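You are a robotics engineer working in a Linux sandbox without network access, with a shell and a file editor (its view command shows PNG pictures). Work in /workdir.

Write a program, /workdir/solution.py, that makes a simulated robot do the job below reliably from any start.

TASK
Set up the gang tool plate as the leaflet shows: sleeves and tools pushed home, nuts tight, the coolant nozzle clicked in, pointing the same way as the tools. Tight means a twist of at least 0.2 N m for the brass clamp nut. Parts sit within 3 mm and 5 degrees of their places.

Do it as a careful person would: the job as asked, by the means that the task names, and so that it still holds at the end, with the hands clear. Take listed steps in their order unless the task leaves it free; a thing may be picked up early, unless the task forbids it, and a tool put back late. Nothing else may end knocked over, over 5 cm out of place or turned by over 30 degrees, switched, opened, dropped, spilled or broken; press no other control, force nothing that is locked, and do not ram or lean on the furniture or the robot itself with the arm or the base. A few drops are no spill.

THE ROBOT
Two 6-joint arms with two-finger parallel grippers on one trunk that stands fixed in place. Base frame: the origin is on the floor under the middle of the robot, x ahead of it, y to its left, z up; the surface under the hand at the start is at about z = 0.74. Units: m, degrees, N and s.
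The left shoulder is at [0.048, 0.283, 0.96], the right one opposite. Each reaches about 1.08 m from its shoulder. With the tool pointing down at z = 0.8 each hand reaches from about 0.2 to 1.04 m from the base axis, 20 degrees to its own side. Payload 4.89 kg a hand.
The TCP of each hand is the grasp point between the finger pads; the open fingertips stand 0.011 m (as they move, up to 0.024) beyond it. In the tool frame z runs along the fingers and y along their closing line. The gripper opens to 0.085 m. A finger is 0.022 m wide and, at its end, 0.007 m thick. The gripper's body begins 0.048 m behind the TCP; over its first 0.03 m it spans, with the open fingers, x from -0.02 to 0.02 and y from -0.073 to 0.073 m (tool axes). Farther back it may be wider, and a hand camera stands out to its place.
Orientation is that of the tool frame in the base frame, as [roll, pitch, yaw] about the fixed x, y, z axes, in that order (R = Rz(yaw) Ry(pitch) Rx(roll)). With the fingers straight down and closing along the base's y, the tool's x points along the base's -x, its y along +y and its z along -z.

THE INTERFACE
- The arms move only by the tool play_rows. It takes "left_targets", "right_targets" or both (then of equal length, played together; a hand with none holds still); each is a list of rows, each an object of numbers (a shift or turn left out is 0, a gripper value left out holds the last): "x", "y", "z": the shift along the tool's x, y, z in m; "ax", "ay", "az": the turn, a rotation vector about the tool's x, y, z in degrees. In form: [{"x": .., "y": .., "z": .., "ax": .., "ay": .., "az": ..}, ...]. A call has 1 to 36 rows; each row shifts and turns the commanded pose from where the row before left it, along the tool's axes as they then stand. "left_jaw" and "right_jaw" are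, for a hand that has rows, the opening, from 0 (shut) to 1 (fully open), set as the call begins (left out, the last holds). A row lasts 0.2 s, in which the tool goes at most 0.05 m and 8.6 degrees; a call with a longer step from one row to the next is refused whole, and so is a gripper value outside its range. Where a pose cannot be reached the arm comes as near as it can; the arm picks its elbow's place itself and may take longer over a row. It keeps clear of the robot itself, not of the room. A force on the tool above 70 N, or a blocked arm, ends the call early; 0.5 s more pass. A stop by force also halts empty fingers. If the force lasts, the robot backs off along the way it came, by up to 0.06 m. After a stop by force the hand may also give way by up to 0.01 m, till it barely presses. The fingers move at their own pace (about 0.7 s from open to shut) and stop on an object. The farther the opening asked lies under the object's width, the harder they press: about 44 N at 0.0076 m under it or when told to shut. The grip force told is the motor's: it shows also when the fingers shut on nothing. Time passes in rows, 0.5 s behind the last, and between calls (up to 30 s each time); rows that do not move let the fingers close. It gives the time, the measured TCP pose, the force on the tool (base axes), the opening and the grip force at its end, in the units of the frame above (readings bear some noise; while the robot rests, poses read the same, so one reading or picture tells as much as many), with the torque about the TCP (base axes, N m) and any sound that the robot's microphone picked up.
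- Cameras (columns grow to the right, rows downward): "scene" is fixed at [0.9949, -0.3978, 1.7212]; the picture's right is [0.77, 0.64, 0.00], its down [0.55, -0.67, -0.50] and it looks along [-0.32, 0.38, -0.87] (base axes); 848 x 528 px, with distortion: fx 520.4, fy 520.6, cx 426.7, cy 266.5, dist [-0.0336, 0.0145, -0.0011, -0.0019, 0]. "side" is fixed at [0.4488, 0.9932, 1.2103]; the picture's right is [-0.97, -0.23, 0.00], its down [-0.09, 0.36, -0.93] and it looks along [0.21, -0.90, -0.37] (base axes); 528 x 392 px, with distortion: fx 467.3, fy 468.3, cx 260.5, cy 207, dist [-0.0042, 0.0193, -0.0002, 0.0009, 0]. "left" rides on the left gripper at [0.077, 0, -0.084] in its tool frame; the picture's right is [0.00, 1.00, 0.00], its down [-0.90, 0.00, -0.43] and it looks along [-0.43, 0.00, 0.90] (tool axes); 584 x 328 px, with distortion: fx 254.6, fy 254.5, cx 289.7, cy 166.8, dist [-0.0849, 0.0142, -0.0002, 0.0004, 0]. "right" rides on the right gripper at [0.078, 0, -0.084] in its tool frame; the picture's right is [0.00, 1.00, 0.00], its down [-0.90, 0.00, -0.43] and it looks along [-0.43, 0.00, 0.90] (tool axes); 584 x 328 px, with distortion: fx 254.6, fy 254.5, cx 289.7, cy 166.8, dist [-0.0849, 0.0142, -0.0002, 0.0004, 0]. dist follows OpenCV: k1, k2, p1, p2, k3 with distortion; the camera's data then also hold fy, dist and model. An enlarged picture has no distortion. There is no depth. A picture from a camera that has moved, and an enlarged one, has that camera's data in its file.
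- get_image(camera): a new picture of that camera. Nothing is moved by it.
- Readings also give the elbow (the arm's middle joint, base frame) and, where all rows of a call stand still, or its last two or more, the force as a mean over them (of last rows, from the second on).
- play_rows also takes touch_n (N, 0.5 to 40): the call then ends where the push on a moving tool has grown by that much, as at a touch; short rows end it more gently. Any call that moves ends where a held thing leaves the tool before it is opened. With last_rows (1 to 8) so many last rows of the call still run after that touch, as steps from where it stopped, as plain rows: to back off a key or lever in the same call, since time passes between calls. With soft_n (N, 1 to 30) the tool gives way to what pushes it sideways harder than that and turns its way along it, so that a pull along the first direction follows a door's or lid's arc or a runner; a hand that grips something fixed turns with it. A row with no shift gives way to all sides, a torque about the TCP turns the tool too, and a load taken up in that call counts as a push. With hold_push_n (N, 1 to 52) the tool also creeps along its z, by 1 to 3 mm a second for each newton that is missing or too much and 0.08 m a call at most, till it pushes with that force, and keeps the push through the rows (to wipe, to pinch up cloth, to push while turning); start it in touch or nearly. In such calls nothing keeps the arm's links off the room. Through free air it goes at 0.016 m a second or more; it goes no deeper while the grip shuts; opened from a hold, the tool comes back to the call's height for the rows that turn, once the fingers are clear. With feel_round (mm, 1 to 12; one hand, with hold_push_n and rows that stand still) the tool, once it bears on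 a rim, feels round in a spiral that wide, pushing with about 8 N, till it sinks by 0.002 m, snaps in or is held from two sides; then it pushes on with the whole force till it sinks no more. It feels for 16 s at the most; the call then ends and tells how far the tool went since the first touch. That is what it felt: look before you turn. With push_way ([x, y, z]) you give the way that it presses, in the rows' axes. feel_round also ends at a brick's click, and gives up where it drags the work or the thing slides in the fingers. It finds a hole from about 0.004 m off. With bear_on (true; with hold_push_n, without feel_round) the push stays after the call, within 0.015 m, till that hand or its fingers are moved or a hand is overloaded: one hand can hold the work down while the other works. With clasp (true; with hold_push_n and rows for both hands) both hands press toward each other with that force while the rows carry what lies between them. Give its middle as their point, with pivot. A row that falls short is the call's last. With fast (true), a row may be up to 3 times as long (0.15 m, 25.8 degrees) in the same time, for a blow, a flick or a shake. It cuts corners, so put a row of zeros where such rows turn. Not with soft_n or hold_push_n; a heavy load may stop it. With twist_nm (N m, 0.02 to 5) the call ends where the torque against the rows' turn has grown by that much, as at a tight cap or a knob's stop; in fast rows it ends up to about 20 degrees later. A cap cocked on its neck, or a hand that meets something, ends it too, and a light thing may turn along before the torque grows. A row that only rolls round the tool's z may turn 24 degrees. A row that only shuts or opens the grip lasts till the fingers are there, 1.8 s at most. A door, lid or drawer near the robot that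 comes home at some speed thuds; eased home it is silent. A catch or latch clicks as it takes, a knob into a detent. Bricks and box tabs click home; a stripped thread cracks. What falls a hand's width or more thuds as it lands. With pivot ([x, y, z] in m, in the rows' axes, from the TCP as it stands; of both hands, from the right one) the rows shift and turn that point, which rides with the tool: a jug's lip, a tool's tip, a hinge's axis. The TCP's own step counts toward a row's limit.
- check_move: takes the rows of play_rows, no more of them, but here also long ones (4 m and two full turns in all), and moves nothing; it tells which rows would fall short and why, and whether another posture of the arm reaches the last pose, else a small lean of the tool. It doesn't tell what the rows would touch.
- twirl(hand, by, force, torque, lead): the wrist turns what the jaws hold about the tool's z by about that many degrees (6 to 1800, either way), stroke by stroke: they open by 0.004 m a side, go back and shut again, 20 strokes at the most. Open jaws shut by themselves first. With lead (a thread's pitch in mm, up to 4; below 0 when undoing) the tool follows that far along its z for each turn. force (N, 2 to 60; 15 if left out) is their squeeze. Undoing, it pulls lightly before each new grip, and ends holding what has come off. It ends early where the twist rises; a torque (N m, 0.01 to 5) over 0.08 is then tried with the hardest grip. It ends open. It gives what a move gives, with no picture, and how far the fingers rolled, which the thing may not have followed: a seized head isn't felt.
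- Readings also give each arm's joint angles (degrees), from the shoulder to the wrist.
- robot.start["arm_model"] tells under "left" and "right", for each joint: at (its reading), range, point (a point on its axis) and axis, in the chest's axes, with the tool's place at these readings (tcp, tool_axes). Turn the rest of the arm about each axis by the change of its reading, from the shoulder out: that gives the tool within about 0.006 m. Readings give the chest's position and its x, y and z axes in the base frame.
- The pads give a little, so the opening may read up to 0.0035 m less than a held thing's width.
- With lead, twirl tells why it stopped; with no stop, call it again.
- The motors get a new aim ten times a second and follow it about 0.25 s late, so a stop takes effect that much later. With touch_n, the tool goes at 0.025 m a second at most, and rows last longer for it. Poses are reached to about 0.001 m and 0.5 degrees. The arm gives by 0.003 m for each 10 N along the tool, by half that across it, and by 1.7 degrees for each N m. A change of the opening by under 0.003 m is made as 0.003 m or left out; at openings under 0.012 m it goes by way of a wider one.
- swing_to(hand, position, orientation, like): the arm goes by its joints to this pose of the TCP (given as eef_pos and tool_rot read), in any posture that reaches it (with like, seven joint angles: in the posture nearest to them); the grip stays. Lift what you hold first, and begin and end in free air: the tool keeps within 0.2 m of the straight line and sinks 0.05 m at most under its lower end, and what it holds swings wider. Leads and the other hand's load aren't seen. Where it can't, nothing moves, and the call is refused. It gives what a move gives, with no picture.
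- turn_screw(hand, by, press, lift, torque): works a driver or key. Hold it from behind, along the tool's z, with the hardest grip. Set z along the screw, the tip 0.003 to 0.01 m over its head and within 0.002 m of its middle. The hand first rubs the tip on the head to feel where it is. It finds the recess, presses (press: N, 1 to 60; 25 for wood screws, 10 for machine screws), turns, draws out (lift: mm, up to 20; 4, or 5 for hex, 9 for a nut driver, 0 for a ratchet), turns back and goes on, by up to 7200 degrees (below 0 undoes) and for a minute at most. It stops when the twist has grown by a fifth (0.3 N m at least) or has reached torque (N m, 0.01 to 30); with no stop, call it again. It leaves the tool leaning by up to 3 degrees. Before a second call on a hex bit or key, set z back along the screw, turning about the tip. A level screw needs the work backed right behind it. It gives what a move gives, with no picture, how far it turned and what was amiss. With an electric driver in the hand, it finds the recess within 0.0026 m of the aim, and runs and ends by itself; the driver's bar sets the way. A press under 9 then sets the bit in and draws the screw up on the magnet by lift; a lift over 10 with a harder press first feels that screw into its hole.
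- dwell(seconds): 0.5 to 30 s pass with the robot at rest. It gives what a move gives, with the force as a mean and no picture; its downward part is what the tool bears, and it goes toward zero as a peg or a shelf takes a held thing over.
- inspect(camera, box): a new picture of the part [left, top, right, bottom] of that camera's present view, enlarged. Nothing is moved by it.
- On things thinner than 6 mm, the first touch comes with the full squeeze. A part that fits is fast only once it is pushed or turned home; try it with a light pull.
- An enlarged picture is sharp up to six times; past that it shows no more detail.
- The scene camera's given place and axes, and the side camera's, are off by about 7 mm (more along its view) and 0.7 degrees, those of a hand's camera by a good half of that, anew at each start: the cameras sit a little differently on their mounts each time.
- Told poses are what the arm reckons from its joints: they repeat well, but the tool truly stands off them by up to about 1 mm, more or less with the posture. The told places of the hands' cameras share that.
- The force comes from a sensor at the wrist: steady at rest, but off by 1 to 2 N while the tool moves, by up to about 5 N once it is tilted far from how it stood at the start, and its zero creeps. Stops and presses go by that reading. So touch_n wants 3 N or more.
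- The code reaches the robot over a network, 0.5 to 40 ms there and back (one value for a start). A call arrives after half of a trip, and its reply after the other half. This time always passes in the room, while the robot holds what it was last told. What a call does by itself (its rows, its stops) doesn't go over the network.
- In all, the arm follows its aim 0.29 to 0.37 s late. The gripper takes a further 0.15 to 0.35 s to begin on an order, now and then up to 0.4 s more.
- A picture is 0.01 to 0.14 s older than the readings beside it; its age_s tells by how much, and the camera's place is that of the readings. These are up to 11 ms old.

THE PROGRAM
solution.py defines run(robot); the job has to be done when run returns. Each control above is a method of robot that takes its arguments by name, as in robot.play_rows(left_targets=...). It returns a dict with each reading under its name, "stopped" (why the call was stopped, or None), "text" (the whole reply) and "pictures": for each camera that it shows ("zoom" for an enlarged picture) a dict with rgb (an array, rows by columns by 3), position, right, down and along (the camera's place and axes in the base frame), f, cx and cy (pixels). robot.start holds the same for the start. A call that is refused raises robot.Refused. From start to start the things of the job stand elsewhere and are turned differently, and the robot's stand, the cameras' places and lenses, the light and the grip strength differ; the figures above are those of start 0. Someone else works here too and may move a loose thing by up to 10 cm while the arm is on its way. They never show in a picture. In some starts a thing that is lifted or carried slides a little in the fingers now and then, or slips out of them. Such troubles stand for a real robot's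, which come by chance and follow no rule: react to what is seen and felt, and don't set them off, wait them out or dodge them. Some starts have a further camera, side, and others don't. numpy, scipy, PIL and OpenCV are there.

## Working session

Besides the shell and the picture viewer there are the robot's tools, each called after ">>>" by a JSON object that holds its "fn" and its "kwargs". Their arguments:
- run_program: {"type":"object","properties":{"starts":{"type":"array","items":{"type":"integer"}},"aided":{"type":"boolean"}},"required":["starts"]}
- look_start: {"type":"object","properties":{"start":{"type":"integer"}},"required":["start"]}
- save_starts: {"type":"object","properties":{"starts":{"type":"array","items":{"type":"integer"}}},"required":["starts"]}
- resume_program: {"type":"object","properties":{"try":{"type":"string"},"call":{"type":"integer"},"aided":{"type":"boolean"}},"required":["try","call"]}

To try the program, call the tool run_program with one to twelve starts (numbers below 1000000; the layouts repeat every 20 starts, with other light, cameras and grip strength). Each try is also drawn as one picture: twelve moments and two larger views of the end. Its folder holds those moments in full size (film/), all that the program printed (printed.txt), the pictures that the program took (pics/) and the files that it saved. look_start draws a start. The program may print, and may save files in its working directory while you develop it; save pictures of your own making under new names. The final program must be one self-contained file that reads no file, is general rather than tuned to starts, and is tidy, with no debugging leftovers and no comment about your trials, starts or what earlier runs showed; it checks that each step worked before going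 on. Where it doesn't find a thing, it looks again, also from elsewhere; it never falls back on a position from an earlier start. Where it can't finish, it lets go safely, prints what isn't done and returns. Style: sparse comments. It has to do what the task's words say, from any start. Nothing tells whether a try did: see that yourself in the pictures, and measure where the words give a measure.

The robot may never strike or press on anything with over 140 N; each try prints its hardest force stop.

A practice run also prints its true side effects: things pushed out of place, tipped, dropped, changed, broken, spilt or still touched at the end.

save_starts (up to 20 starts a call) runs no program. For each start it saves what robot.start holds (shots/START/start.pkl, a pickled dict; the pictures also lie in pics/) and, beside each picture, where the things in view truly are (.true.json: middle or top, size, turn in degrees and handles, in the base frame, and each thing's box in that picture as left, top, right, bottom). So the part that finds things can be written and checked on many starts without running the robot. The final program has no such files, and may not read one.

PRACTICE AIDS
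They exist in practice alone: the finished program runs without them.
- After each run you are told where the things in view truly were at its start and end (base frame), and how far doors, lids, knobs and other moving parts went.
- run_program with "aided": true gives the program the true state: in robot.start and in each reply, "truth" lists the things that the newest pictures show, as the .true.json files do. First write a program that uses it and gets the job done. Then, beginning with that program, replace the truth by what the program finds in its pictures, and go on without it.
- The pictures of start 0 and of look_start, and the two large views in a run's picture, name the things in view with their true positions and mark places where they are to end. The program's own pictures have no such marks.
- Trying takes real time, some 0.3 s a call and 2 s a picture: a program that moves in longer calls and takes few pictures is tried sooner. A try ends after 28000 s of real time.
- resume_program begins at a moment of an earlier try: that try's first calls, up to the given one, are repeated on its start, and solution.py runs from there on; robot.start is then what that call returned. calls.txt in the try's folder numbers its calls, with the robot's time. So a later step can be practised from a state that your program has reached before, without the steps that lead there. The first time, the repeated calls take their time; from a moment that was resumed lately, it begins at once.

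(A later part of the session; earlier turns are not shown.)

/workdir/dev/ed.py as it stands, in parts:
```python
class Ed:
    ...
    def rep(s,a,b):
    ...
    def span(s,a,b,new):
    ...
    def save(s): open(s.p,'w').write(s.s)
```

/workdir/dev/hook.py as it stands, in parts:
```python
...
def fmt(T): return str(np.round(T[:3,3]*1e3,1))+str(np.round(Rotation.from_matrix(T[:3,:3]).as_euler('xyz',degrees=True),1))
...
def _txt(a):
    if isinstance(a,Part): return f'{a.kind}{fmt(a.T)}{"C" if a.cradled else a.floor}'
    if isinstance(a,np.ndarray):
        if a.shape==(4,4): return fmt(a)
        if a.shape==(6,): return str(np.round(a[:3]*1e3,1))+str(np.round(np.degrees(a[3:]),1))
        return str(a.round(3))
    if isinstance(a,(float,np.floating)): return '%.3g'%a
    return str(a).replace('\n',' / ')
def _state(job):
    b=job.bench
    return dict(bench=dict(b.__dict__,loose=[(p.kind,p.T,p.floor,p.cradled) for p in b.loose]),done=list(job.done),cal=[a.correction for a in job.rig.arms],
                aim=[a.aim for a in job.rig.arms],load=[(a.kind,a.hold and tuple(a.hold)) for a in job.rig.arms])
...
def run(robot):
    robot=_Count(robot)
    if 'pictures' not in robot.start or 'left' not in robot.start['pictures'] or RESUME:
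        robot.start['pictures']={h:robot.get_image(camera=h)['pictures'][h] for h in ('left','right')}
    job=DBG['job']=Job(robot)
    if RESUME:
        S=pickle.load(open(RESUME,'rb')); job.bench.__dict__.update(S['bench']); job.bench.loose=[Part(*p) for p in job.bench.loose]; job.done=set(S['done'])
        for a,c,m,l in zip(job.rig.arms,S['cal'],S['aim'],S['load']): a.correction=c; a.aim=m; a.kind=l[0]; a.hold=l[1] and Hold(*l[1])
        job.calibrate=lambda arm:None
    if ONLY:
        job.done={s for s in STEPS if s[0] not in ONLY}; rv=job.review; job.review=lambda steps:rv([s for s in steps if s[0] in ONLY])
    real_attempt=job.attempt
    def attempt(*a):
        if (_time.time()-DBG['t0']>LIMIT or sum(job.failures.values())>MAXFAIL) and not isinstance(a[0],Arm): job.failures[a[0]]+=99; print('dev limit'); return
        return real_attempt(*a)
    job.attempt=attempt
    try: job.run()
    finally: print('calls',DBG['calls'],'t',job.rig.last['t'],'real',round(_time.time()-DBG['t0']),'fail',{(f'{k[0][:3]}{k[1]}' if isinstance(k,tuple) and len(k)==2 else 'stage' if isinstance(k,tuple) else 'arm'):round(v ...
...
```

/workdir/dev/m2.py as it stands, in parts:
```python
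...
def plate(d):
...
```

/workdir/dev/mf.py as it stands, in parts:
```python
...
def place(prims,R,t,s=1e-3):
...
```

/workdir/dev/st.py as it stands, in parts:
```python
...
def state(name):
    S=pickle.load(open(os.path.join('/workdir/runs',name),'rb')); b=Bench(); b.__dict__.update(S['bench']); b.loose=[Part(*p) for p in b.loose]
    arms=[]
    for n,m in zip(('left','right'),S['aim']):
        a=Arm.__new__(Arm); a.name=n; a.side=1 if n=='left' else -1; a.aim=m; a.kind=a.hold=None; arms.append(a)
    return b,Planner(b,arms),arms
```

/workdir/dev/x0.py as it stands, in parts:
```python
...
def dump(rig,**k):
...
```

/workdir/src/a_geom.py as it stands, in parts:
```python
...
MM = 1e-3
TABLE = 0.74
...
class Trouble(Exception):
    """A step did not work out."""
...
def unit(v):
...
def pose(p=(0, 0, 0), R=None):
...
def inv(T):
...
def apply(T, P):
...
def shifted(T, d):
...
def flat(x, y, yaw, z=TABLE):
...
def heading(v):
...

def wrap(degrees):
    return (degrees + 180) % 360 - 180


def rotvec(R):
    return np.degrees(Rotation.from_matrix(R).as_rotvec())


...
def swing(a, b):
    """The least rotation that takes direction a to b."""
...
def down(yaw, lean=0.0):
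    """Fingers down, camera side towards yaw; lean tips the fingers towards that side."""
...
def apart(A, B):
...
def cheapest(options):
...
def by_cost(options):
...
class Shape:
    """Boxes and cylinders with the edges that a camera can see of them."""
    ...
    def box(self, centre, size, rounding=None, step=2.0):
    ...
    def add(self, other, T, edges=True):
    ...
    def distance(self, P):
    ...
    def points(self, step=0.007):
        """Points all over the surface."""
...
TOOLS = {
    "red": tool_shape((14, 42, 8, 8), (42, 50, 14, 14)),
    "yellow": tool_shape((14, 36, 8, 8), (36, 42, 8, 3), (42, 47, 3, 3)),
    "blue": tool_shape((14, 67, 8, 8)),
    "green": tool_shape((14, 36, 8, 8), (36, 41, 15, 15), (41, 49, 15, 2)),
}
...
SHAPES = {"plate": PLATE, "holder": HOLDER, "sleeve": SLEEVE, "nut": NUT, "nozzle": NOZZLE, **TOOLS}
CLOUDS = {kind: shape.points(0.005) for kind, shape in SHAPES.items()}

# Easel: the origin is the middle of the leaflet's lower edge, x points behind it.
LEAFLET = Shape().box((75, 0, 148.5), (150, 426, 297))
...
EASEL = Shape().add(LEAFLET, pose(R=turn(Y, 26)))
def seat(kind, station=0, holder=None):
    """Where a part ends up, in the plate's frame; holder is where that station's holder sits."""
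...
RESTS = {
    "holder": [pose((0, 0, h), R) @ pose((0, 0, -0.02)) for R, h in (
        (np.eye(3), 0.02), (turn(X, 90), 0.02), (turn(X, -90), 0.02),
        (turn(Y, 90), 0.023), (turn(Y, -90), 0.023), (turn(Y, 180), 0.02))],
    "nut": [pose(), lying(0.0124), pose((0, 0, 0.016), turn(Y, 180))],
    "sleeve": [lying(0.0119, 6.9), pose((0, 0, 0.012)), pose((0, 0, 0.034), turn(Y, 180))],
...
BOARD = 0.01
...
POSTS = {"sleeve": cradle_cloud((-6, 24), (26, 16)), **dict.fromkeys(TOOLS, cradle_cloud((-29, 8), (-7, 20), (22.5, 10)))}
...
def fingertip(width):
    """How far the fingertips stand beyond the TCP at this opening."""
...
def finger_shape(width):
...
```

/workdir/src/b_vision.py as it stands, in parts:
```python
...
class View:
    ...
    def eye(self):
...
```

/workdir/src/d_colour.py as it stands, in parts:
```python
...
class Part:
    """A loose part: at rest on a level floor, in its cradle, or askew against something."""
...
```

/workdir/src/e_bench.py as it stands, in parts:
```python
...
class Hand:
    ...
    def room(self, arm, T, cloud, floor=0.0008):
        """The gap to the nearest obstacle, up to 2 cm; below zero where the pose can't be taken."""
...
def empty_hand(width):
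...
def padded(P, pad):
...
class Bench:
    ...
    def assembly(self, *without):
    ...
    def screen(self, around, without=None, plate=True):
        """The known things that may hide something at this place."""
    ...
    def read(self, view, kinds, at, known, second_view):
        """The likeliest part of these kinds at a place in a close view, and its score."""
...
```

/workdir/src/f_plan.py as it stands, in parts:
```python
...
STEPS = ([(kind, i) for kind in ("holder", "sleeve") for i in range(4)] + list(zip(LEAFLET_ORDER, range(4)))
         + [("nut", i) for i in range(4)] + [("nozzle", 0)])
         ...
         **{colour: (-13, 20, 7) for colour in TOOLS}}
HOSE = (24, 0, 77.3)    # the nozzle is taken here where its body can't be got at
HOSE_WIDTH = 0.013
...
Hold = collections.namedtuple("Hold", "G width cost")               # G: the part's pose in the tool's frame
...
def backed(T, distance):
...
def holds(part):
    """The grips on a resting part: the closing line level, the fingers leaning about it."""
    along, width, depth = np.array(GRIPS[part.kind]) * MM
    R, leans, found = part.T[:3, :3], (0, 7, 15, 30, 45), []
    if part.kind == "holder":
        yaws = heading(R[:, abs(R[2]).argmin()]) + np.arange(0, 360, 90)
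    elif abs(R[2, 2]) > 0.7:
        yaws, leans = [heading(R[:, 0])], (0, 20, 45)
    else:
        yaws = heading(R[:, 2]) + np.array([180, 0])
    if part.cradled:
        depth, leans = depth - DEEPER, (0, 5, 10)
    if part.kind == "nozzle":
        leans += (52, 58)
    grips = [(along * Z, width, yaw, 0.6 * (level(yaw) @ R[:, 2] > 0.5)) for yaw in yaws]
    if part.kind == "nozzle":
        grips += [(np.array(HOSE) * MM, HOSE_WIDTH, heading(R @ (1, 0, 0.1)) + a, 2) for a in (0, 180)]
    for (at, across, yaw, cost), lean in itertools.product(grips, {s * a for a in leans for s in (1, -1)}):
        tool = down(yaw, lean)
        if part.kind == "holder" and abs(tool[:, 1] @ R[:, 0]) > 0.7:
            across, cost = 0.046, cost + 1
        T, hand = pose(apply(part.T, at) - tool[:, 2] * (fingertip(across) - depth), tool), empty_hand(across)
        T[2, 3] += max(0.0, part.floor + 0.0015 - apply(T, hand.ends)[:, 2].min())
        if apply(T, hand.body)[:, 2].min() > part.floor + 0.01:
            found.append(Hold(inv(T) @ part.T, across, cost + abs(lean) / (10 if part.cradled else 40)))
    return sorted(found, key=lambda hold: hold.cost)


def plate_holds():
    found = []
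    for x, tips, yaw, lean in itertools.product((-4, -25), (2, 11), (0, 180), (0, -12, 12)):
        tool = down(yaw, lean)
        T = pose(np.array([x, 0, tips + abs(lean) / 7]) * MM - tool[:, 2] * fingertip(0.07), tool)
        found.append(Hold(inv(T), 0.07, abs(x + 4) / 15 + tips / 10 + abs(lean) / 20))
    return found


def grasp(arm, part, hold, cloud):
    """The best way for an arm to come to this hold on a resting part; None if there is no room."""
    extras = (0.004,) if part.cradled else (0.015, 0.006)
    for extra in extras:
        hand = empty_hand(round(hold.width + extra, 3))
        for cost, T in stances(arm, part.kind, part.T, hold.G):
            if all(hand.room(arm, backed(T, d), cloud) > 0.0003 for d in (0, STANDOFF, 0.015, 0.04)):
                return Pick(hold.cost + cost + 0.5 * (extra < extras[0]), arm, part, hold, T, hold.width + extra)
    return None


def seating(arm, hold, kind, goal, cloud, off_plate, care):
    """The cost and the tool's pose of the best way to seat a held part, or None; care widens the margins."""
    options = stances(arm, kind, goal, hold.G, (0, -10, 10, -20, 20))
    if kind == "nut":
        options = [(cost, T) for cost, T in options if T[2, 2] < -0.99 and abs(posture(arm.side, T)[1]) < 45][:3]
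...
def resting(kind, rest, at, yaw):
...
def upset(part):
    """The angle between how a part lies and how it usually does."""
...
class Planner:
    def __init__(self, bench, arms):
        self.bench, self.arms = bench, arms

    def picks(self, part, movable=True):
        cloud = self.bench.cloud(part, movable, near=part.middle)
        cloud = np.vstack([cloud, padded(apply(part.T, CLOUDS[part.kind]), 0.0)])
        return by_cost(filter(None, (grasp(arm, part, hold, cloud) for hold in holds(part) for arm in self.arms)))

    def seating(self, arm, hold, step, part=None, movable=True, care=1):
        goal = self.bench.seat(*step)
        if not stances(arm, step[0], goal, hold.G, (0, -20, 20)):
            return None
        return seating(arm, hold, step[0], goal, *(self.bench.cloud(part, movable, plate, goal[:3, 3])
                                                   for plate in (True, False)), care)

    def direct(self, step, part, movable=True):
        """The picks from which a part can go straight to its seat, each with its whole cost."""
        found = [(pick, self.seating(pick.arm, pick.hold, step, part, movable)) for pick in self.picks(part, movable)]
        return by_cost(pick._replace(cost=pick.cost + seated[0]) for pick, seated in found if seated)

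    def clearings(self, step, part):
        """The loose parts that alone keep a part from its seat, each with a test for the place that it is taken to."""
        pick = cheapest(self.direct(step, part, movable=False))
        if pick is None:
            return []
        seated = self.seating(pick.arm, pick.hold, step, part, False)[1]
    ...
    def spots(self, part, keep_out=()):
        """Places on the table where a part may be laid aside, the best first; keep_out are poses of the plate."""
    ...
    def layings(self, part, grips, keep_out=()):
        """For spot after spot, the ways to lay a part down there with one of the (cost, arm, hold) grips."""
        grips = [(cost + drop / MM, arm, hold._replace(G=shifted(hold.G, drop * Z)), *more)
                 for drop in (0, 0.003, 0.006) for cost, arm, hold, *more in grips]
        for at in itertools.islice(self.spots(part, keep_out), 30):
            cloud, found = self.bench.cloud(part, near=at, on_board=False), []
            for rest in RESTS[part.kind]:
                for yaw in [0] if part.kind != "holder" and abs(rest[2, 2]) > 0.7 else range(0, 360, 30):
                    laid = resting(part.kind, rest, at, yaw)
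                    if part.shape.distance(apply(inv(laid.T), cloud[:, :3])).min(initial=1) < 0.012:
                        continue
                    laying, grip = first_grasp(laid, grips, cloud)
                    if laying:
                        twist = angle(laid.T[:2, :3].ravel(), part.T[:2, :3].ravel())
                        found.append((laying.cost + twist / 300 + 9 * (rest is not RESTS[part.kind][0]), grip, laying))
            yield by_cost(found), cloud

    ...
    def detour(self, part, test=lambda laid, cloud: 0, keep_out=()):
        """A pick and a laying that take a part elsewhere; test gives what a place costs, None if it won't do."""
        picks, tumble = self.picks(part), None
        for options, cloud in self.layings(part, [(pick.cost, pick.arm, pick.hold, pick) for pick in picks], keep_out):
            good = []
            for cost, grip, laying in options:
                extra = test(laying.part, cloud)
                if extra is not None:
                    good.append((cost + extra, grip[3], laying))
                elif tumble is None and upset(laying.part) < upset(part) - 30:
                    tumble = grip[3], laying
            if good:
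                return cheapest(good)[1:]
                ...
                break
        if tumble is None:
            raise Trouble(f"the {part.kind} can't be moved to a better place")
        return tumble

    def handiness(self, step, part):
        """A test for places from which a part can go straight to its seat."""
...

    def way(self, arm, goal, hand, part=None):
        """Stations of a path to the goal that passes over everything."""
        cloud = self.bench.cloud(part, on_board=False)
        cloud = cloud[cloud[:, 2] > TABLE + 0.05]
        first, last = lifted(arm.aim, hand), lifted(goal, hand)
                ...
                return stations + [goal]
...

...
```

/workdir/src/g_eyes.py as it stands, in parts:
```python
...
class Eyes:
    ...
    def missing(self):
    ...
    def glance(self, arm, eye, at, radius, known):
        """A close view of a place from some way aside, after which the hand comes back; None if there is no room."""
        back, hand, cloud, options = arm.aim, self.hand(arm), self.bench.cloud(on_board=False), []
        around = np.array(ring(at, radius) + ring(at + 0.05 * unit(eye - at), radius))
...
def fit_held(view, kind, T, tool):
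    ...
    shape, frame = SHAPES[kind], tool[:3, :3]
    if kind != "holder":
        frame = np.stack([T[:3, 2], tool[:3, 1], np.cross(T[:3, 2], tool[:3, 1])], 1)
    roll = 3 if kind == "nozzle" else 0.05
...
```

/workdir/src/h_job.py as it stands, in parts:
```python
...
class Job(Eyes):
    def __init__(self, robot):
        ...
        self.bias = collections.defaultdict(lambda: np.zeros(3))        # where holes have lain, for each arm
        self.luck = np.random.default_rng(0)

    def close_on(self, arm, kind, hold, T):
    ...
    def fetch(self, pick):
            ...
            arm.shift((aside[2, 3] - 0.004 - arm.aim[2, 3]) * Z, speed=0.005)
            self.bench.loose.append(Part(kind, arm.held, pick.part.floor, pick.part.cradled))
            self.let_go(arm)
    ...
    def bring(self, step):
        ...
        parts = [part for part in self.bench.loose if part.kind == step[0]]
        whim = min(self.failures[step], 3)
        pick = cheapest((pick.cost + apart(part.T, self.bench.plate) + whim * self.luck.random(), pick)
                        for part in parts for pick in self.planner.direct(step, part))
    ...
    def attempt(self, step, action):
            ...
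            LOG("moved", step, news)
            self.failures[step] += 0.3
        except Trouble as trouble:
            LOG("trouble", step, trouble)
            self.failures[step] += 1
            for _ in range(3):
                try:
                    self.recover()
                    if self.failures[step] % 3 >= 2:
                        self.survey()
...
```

```bash
cd /workdir && cat > /tmp/e.py <<'E'
exec(open('/workdir/dev/ed.py').read())
e=Ed('f_plan.py')
e.rep('''HOSE = (24''','''SPARE_GRIPS = {"sleeve": ((-6, 24), (-18, 24), (6, 24), (14, 15.8), (26, 15.8), (38, 15.8)),
               "nut": ((10.5, 24.8), (0, 24.8), (21, 24.8)), "nozzle": ((17, 20), (0, 20), (32, 20)), "holder": ((20, 40),),
               **dict.fromkeys(TOOLS, ((-7, 20), (-20, 20), (5, 20), (14, 9.9), (32, 9.9)))}
END_GRIPS = {"sleeve": (11, 46), "nut": (8, 16), "holder": (20, 40)}
HOSE = (24''')
e.span('''    for (at, across, yaw, cost), lean in''','def plate_holds','''    for (at, across, yaw, cost), lean in itertools.product(grips, {s * a for a in leans for s in (1, -1)}):
        tool = down(yaw, lean)
        if part.kind == "holder" and abs(tool[:, 1] @ R[:, 0]) > 0.7:
            across, cost = 0.046, cost + 1
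        found.append(hold_at(part, at, tool, across, depth, cost + abs(lean) / (10 if part.cradled else 40)))
    return sorted(filter(None, found), key=lambda hold: hold.cost)


def hold_at(part, at, tool, width, depth, cost):
    """The hold with the fingertips this far past a place on the part, or as far as the floor lets them."""
    T, hand = pose(apply(part.T, at) - tool[:, 2] * (fingertip(width) - depth), tool), empty_hand(width)
    T[2, 3] += max(0.0, part.floor + 0.0015 - apply(T, hand.ends)[:, 2].min())
    return Hold(inv(T) @ part.T, width, cost) if apply(T, hand.body)[:, 2].min() > part.floor + 0.01 else None


def makeshifts(part):
    """Any grips that will do to take a part out of an awkward place."""
    R, found = part.T[:3, :3], []
    side = R[:, 1] if part.kind != "nozzle" else np.cross(Z, R[:, 2])
    grips = [(side, *grip) for grip in SPARE_GRIPS[part.kind]] + [(R[:, 0], 20, 46)] * (part.kind == "holder")
    if part.kind in END_GRIPS:
        grips.append((R[:, 2], *END_GRIPS[part.kind]))
    for rank, (closing, along, width) in enumerate(grips):
        for sign, lean, depth in itertools.product((1, -1), (0, -15, 15, -30, 30, -45, 45), (7, 4, 1.5)):
            tool = down(heading(sign * closing) + 90, lean)
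            hold = abs(unit(closing)[2]) < 0.6 and hold_at(
                part, along * MM * Z, swing(tool[:, 1], sign * closing) @ tool, width * MM, depth * MM,
                rank / 5 + abs(lean) / 40 + 3 / depth)
            if hold:
                gaps = finger_shape(hold.width).distance(apply(hold.G, FINE_CLOUDS[part.kind]))
                found += [hold] * bool(gaps.min() > -0.001 and (gaps < 0.0006).sum() >= 8)
    return found


''')
e.rep('''def grasp(arm, part, hold, cloud):''','''def grasp(arm, part, hold, cloud, tilts=(0,)):''')
e.rep('''    extras = (0.004,) if part.cradled else (0.015, 0.006)
''','''    extras, floor = (0.004,) if part.cradled else (0.015, 0.006), part.floor - TABLE + 0.0008
''')
e.rep('''part.T, hold.G):
            if all(hand.room(arm, backed(T, d), cloud) >''','''part.T, hold.G, tilts):
            if all(hand.room(arm, backed(T, d), cloud, floor) >''')
e.span('''        self.bench, self.arms = bench, arms
''','''    def seating(self''','''        self.bench, self.arms = bench, arms
        self.whim, self.luck = 0, np.random.default_rng(0)          # after failures, other grips get their turn

    def surroundings(self, part, movable=True):
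        return np.vstack([self.bench.cloud(part, movable, near=part.middle), padded(apply(part.T, CLOUDS[part.kind]), 0.0)])

    def shuffled(self, options):
        options = (hold._replace(cost=hold.cost + self.whim * self.luck.random()) for hold in options)
        return sorted(options, key=lambda hold: hold.cost)

    def picks(self, part, movable=True):
        cloud, options = self.surroundings(part, movable), [] if part.askew else self.shuffled(holds(part))
        return by_cost(filter(None, (grasp(arm, part, hold, cloud) for hold in options for arm in self.arms)))

    def rescues(self, part):
        """The best makeshift picks, one for each arm and direction."""
        cloud, found = self.surroundings(part), {}
        for hold, arm in itertools.product(self.shuffled(makeshifts(part)), self.arms):
            key = (arm.name, *hold.G[:3, :3].round(1).ravel())
            tilts = (0,) if abs(hold.G[1, 2]) > 0.5 else (0, -12, 12, -25, 25)
            found[key] = found.get(key) or grasp(arm, part, hold, cloud, tilts)
        return by_cost(filter(None, found.values()))

''')
e.rep('''        picks, tumble = self.picks(part), None
        for options''','''        found = self.transfer(part, self.picks(part), test, keep_out)
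        if not part.cradled and (found is None or self.whim * self.luck.random() > 1.5):
            found = self.transfer(part, self.rescues(part), lambda laid, _: 0 if upset(laid) < upset(part) + 20 else None,
                                  keep_out) or found
        if found is None:
            raise Trouble(f"the {part.kind} can't be moved to a better place")
        return found

    def transfer(self, part, picks, test, keep_out):
        tumble = None
        for options''')
e.rep('''        if tumble is None:
            raise Trouble(f"the {part.kind} can't be moved to a better place")
        return tumble''','''        return tumble''')
e.rep('''        for at in itertools.islice(self.spots(part, keep_out), 30):''','''        for at in itertools.islice(self.spots(part, keep_out), 30 * bool(grips)):''')
e.rep('''    def way(self, arm, goal, hand, part=None):''','''    def way(self, arm, goal, hand):''')
e.rep('''        cloud = self.bench.cloud(part, on_board=False)
''','''        cloud = self.bench.cloud()
''')
e.save()
e=Ed('a_geom.py')
e.rep('''CLOUDS = {kind: shape.points(0.005) for kind, shape in SHAPES.items()}
''','''CLOUDS = {kind: shape.points(0.005) for kind, shape in SHAPES.items()}
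FINE_CLOUDS = {kind: shape.points(0.002) for kind, shape in SHAPES.items()}
''')
e.span('def wrap','def rotvec','')
e.save()
e=Ed('g_eyes.py')
e.rep('self.bench.cloud(on_board=False), []','self.bench.cloud(), []')
e.rep('''    if kind != "holder":
        frame''','''    if kind != "holder" and abs(T[:3, 2] @ tool[:3, 1]) < 0.5:
        frame''')
e.save()
e=Ed('h_job.py')
e.rep('''        self.luck = np.random.default_rng(0)
''','')
e.rep('''        whim = min(self.failures[step], 3)
        pick = cheapest((pick.cost + apart(part.T, self.bench.plate) + whim * self.luck.random(), pick)''','''        self.planner.whim = min(self.failures[step], 3)
        pick = cheapest((pick.cost + apart(part.T, self.bench.plate), pick)''')
e.rep('''            self.bench.loose.append(Part(kind, arm.held, pick.part.floor, pick.part.cradled))''','''            self.bench.loose.append(pick.part.at(arm.held))''')
e.rep('''            self.failures[step] += 0.3
''','''            self.failures[step] += 0.3
            self.bench.disturbed |= self.failures[step] > 1
''')
e.rep('''            self.failures[step] += 1
''','''            self.failures[step] += 1
            self.bench.disturbed = True
''')
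e.rep('''                    if self.failures[step] % 3 >= 2:''','''                    if self.failures[step] % 3 >= 2 or self.missing() and self.failures[step] < 2:''')
e.save()
E
python /tmp/e.py; grep -n "wrap(" src/*.py dev/*.py | head -3; sed -i 's/(p.kind,p.T,p.floor,p.cradled) for p in b.loose\])/(p.kind,p.T,p.floor,p.cradled,p.askew) for p in b.loose],cradles=[(p.kind,p.T,p.floor,p.cradled) for p in b.cradles])/; s/job.bench.loose=\[Part(\*p) for p in job.bench.loose\];/job.bench.loose=[Part(*p) for p in job.bench.loose]; job.bench.cradles=[Part(*p) for p in job.bench.cradles];/; s/{"C" if a.cradled else a.floor}/{"C" if a.cradled else a.floor}{"A"*a.askew}/' dev/hook.py; sed -i 's/b.loose=\[Part(\*p) for p in b.loose\]/b.loose=[Part(*p) for p in b.loose]; b.cradles=[Part(*p) for p in b.cradles]/' dev/st.py; ./mk.sh
cat > dev/cover.py <<'E'
exec(open('/workdir/dev/st.py').read())
import time
# cover.py seed n kinds : parts at random places, pushed against whatever they meet; can the planner get them?
rng=np.random.default_rng(int(sys.argv[1])); tally=collections.Counter()
for it in range(int(sys.argv[2])):
    run=rng.choice(sorted(glob.glob('/workdir/runs/025_*'))); kind=rng.choice(sys.argv[3].split(','))
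    c=re.findall(r"c(\d+) t\d+ pick \('sleeve', 0\)",open(run+'/log.txt').read())[0]
    b,p,arms=state(f'{run}/state_{c}.pkl'); b.cradles=[x for x in b.loose if x.cradled]; b.disturbed=True
    own=[x for x in b.loose if x.kind==kind]; src=own[rng.integers(len(own))]; b.loose.remove(src)
    if kind in TOOLS: b.loose=[x for x in b.loose if x.kind!='sleeve']; b.mounted.update({('sleeve',i):seat('sleeve',i) for i in range(4)})
    sl=[x for x in b.cradles if x.kind=='sleeve']; B=flat(*np.mean([x.T[:2,3] for x in sl],0),np.median([heading(x.T[:3,2]) for x in sl]))
    board=Shape().box((-80,0,5),(240,224,10)); solid=Shape().add(b.screen(src.middle,plate=False),np.eye(4)).add(b.assembly(),b.plate)
    for x in b.loose: solid.add(x.shape,x.T,edges=False)
    for T in b.easels: solid.add(EASEL,T,edges=False)
    posts=np.vstack([apply(x.T,POSTS[x.kind]) for x in b.cradles])
    def hit(q):
        P=apply(q.T,FINE_CLOUDS[kind][::3])
        if solid.distance(P).min()<0.0003: return 'plate' if b.assembly().distance(apply(inv(b.plate),P)).min()<0.001 else 'easel' if EASEL.distance(apply(inv(b.easels[0]),P)).min()<0.001 else 'part'
        if q.floor==TABLE and board.distance(apply(inv(B),P)).min()<0.0003: return 'board'
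        if q.floor>TABLE and board.distance(apply(inv(B),[q.middle*(1,1,0)+(TABLE+.005)*Z])).min()>-0.004: return 'rim'
        if q.shape.distance(apply(inv(q.T),posts)).min()<0: return 'post'
    while True:
        at=(src.middle if rng.random()<.6 else b.plate[:3,3])+rng.normal(0,.1,3); rest=RESTS[kind][0 if rng.random()<.75 else rng.integers(len(RESTS[kind]))]
        q=resting(kind,rest,at,rng.uniform(0,360))
        if board.distance(apply(inv(B),[at*(1,1,0)+(TABLE+.005)*Z])).min()<0: q=Part(kind,shifted(q.T,BOARD*Z),TABLE+BOARD)
        if not hit(q) and at[0]>0.42 and apply(inv(b.easels[0]),at)[0]<0: break
    d=np.cross(Z,q.T[:3,2])*rng.choice([-1,1])*0.001; why='free'
    for k in range(80*(abs(q.T[2,2])<.5)):
        n=q.at(shifted(q.T,d)); why=hit(n) or 'free'
        if why!='free': break
        q=n
    b.loose.append(q); step=[s for s in STEPS if s[0]==kind][0]; t=time.time()
    if p.direct(step,q): res='direct'
    else:
        res='FAIL'
        for thing,test in p.clearings(step,q)+[(q,p.handiness(step,q))]:
            try: pk,ly=p.detour(thing,test)
            except Trouble: continue
            res='clear' if thing is not q else 'detour w%.0f upset %.0f cost %.1f'%(pk.hold.width*1e3,upset(ly.part),pk.cost); break
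    tally[why,res[:6]]+=1
    if res=='FAIL' or time.time()-t>25: print(it,run[-7:],kind,fmt(q.T),q.floor,why,res,'%.0fs'%(time.time()-t),flush=True); pickle.dump((run,c,b.mounted,[(x.kind,x.T,x.floor,x.cradled) for x in b.loose]),open(f'/tmp/cov_{sys.argv[1]}_{it}.pkl','wb'))
print(sorted(tally.items()))
E
export OMP_NUM_THREADS=1; timeout 560 python dev/cover.py 1 60 sleeve > /tmp/c1 2>&1 & timeout 560 python dev/cover.py 2 60 red,blue,green,nut > /tmp/c2 2>&1; wait; cat /tmp/c1 /tmp/c2
```

```text
2580 solution.py
15 start50 sleeve [ 845.3 -465.5  751.9][-180.    83.1  -49.4] 0.74 free FAIL 3s
[(('board', 'detour'), 2), (('board', 'direct'), 2), (('free', 'FAIL'), 1), (('free', 'detour'), 12), (('free', 'direct'), 27), (('part', 'clear'), 3), (('part', 'detour'), 2), (('part', 'direct'), 1), (('plate', 'detour'), 7), (('post', 'detour'), 3)]
<sys>:0: UserWarning: Gimbal lock detected. Setting third angle to zero since it is not possible to uniquely determine all angles.
6 start52 green [637.1 -54.9 750. ][-39.7  90.    0. ] 0.74 plate FAIL 7s
8 start52 green [ 554.2 -111.2  750. ][158.6  90.    0. ] 0.74 plate FAIL 4s
16 start43 blue [829.7  94.3 750. ][-110.4   90.     0. ] 0.74 plate FAIL 5s
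35 start57 green [ 747.3 -590.7  750. ][-51.6  90.    0. ] 0.74 free FAIL 2s
[(('board', 'detour'), 2), (('board', 'direct'), 7), (('free', 'FAIL'), 1), (('free', 'detour'), 3), (('free', 'direct'), 31), (('part', 'clear'), 1), (('part', 'direct'), 2), (('plate', 'FAIL'), 3), (('plate', 'detour'), 1), (('plate', 'direct'), 1), (('post', 'detour'), 2), (('post', 'direct'), 5), (('rim', 'detour'), 1)]
```

```bash
cd /workdir && ls && wc -l src/*.py && cat mk.sh && ls dev && cat dev/hook.py
```

```text
dev
mk.sh
mont.py
pics
runs
shots
solution.py
src
start0
v
vs.py
   377 src/a_geom.py
   267 src/b_vision.py
   160 src/c_arm.py
   210 src/d_colour.py
   273 src/e_bench.py
   412 src/f_plan.py
   228 src/g_eyes.py
   589 src/h_job.py
  2516 total
#!/bin/bash
cd /workdir; cat src/[a-y]_*.py dev/hook.py > solution.py
[ -n "$1" ] && echo "RESUME='/workdir/runs/$1'" >> solution.py
python -m pyflakes solution.py 2>/dev/null | grep -v redefinition; python -c "import ast;ast.parse(open('solution.py').read())"; wc -l solution.py
L.sh
S.sh
__pycache__
ask.py
base.py
cover.py
dbg.py
drops.py
ed.py
ex.py
flip.py
held.py
hook.py
lay.py
m1.py
m2.py
m3.py
m4.py
m5.py
main_survey.py
maps.py
meas.py
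mf.py
mock.py
noz.py
nozoff.py
offs.py
pushes.py
remeas.py
sh.py
st.py
t1.py
t10.py
t11.py
t12.py
t13.py
t2.py
t3.py
t4.py
t5.py
t6.py
t7.py
t8.py
t9.py
tr.py
track.py
u1.py
u2.py
u3.py
u4.py
u5.py
u6.py
u7.py
u8.py
u9.py
w1.py
w2.py
w3.py
w4.py
w5.py
w6.py
w7.py
w8.py
x0.py


import pickle, os, time as _time
DBG={'n':0,'job':None,'t0':_time.time()}
LOGF=open('log.txt','w')
def fmt(T): return str(np.round(T[:3,3]*1e3,1))+str(np.round(Rotation.from_matrix(T[:3,:3]).as_euler('xyz',degrees=True),1))
np.set_printoptions(suppress=True,linewidth=200)
def save_view(view,tag='v',**k):
    DBG['n']+=1; name='%03d_%s'%(DBG['n'],tag)
    d={k:v for k,v in view.__dict__.items() if k not in('smooth','screen','blurs','own_hand','masks','bare')}
    d['rgb']=cv2.imencode('.png',d['rgb'])[1]; d['extra']=k
    pickle.dump(d,open(name+'.pkl','wb'))
    return name[:3]
def _txt(a):
    if isinstance(a,Part): return f'{a.kind}{fmt(a.T)}{"C" if a.cradled else a.floor}{"A"*a.askew}'
    if isinstance(a,np.ndarray):
        if a.shape==(4,4): return fmt(a)
        if a.shape==(6,): return str(np.round(a[:3]*1e3,1))+str(np.round(np.degrees(a[3:]),1))
        return str(a.round(3))
    if isinstance(a,(float,np.floating)): return '%.3g'%a
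    return str(a).replace('\n',' / ')
def _state(job):
    b=job.bench
    return dict(bench=dict(b.__dict__,loose=[(p.kind,p.T,p.floor,p.cradled,p.askew) for p in b.loose],cradles=[(p.kind,p.T,p.floor,p.cradled) for p in b.cradles]),done=list(job.done),cal=[a.correction for a in job.rig.arms],
                aim=[a.aim for a in job.rig.arms],load=[(a.kind,a.hold and tuple(a.hold)) for a in job.rig.arms])
def LOG(tag,*a,view=None,**k):
    job=DBG['job']; n='   '
    if tag=='survey':
        n=','.join(save_view(v,'wide') for v in a[1] if not hasattr(v,'saved') and not setattr(v,'saved',1)); a=(dict(job.missing()),job.bench.plate,*job.bench.easels)
    if view is not None:
        b=job.bench; k['scene']=dict(plate=b.plate,mounted=dict(b.mounted),loose=[(p.kind,p.T) for p in b.loose],held=[(x.kind,x.held) for x in job.rig.arms if x.hold is not None])
        k['args']=[(x.kind,x.T,x.floor,x.cradled) if isinstance(x,Part) else x for x in a]; n=save_view(view,tag,**k)
    if tag in('survey','pick','detour','plate_move','trouble','moved'): pickle.dump(_state(job),open('state_%d.pkl'%DBG['calls'],'wb'))
    print(n,'c%d t%.0f'%(DBG['calls'],job.rig.last['t']),tag,*[_txt(x) for x in a],file=LOGF,flush=True)
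class _Count:
    def __init__(s,r): s._r=r; DBG['calls']=0
    def __getattr__(s,k):
        v=getattr(s._r,k)
        if k in('start','Refused'): return v
        def f(**kw):
            DBG['calls']+=1; return v(**kw)
        return f
import warnings; warnings.simplefilter('ignore')
def run(robot):
    robot=_Count(robot)
    if 'pictures' not in robot.start or 'left' not in robot.start['pictures'] or RESUME:
        robot.start['pictures']={h:robot.get_image(camera=h)['pictures'][h] for h in ('left','right')}
    job=DBG['job']=Job(robot)
    if RESUME:
        S=pickle.load(open(RESUME,'rb')); job.bench.__dict__.update(S['bench']); job.bench.loose=[Part(*p) for p in job.bench.loose]; job.bench.cradles=[Part(*p) for p in job.bench.cradles]; job.done=set(S['done'])
        for a,c,m,l in zip(job.rig.arms,S['cal'],S['aim'],S['load']): a.correction=c; a.aim=m; a.kind=l[0]; a.hold=l[1] and Hold(*l[1])
        job.calibrate=lambda arm:None
    if ONLY:
        job.done={s for s in STEPS if s[0] not in ONLY}; rv=job.review; job.review=lambda steps:rv([s for s in steps if s[0] in ONLY])
    real_attempt=job.attempt
    def attempt(*a):
        if (_time.time()-DBG['t0']>LIMIT or sum(job.failures.values())>MAXFAIL) and not isinstance(a[0],Arm): job.failures[a[0]]+=99; print('dev limit'); return
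        return real_attempt(*a)
    job.attempt=attempt
    try: job.run()
    finally: print('calls',DBG['calls'],'t',job.rig.last['t'],'real',round(_time.time()-DBG['t0']),'fail',{(f'{k[0][:3]}{k[1]}' if isinstance(k,tuple) and len(k)==2 else 'stage' if isinstance(k,tuple) else 'arm'):round(v,1) for k,v in job.failures.items() if v})
RESUME=ONLY=None
LIMIT=9000
MAXFAIL=12
```

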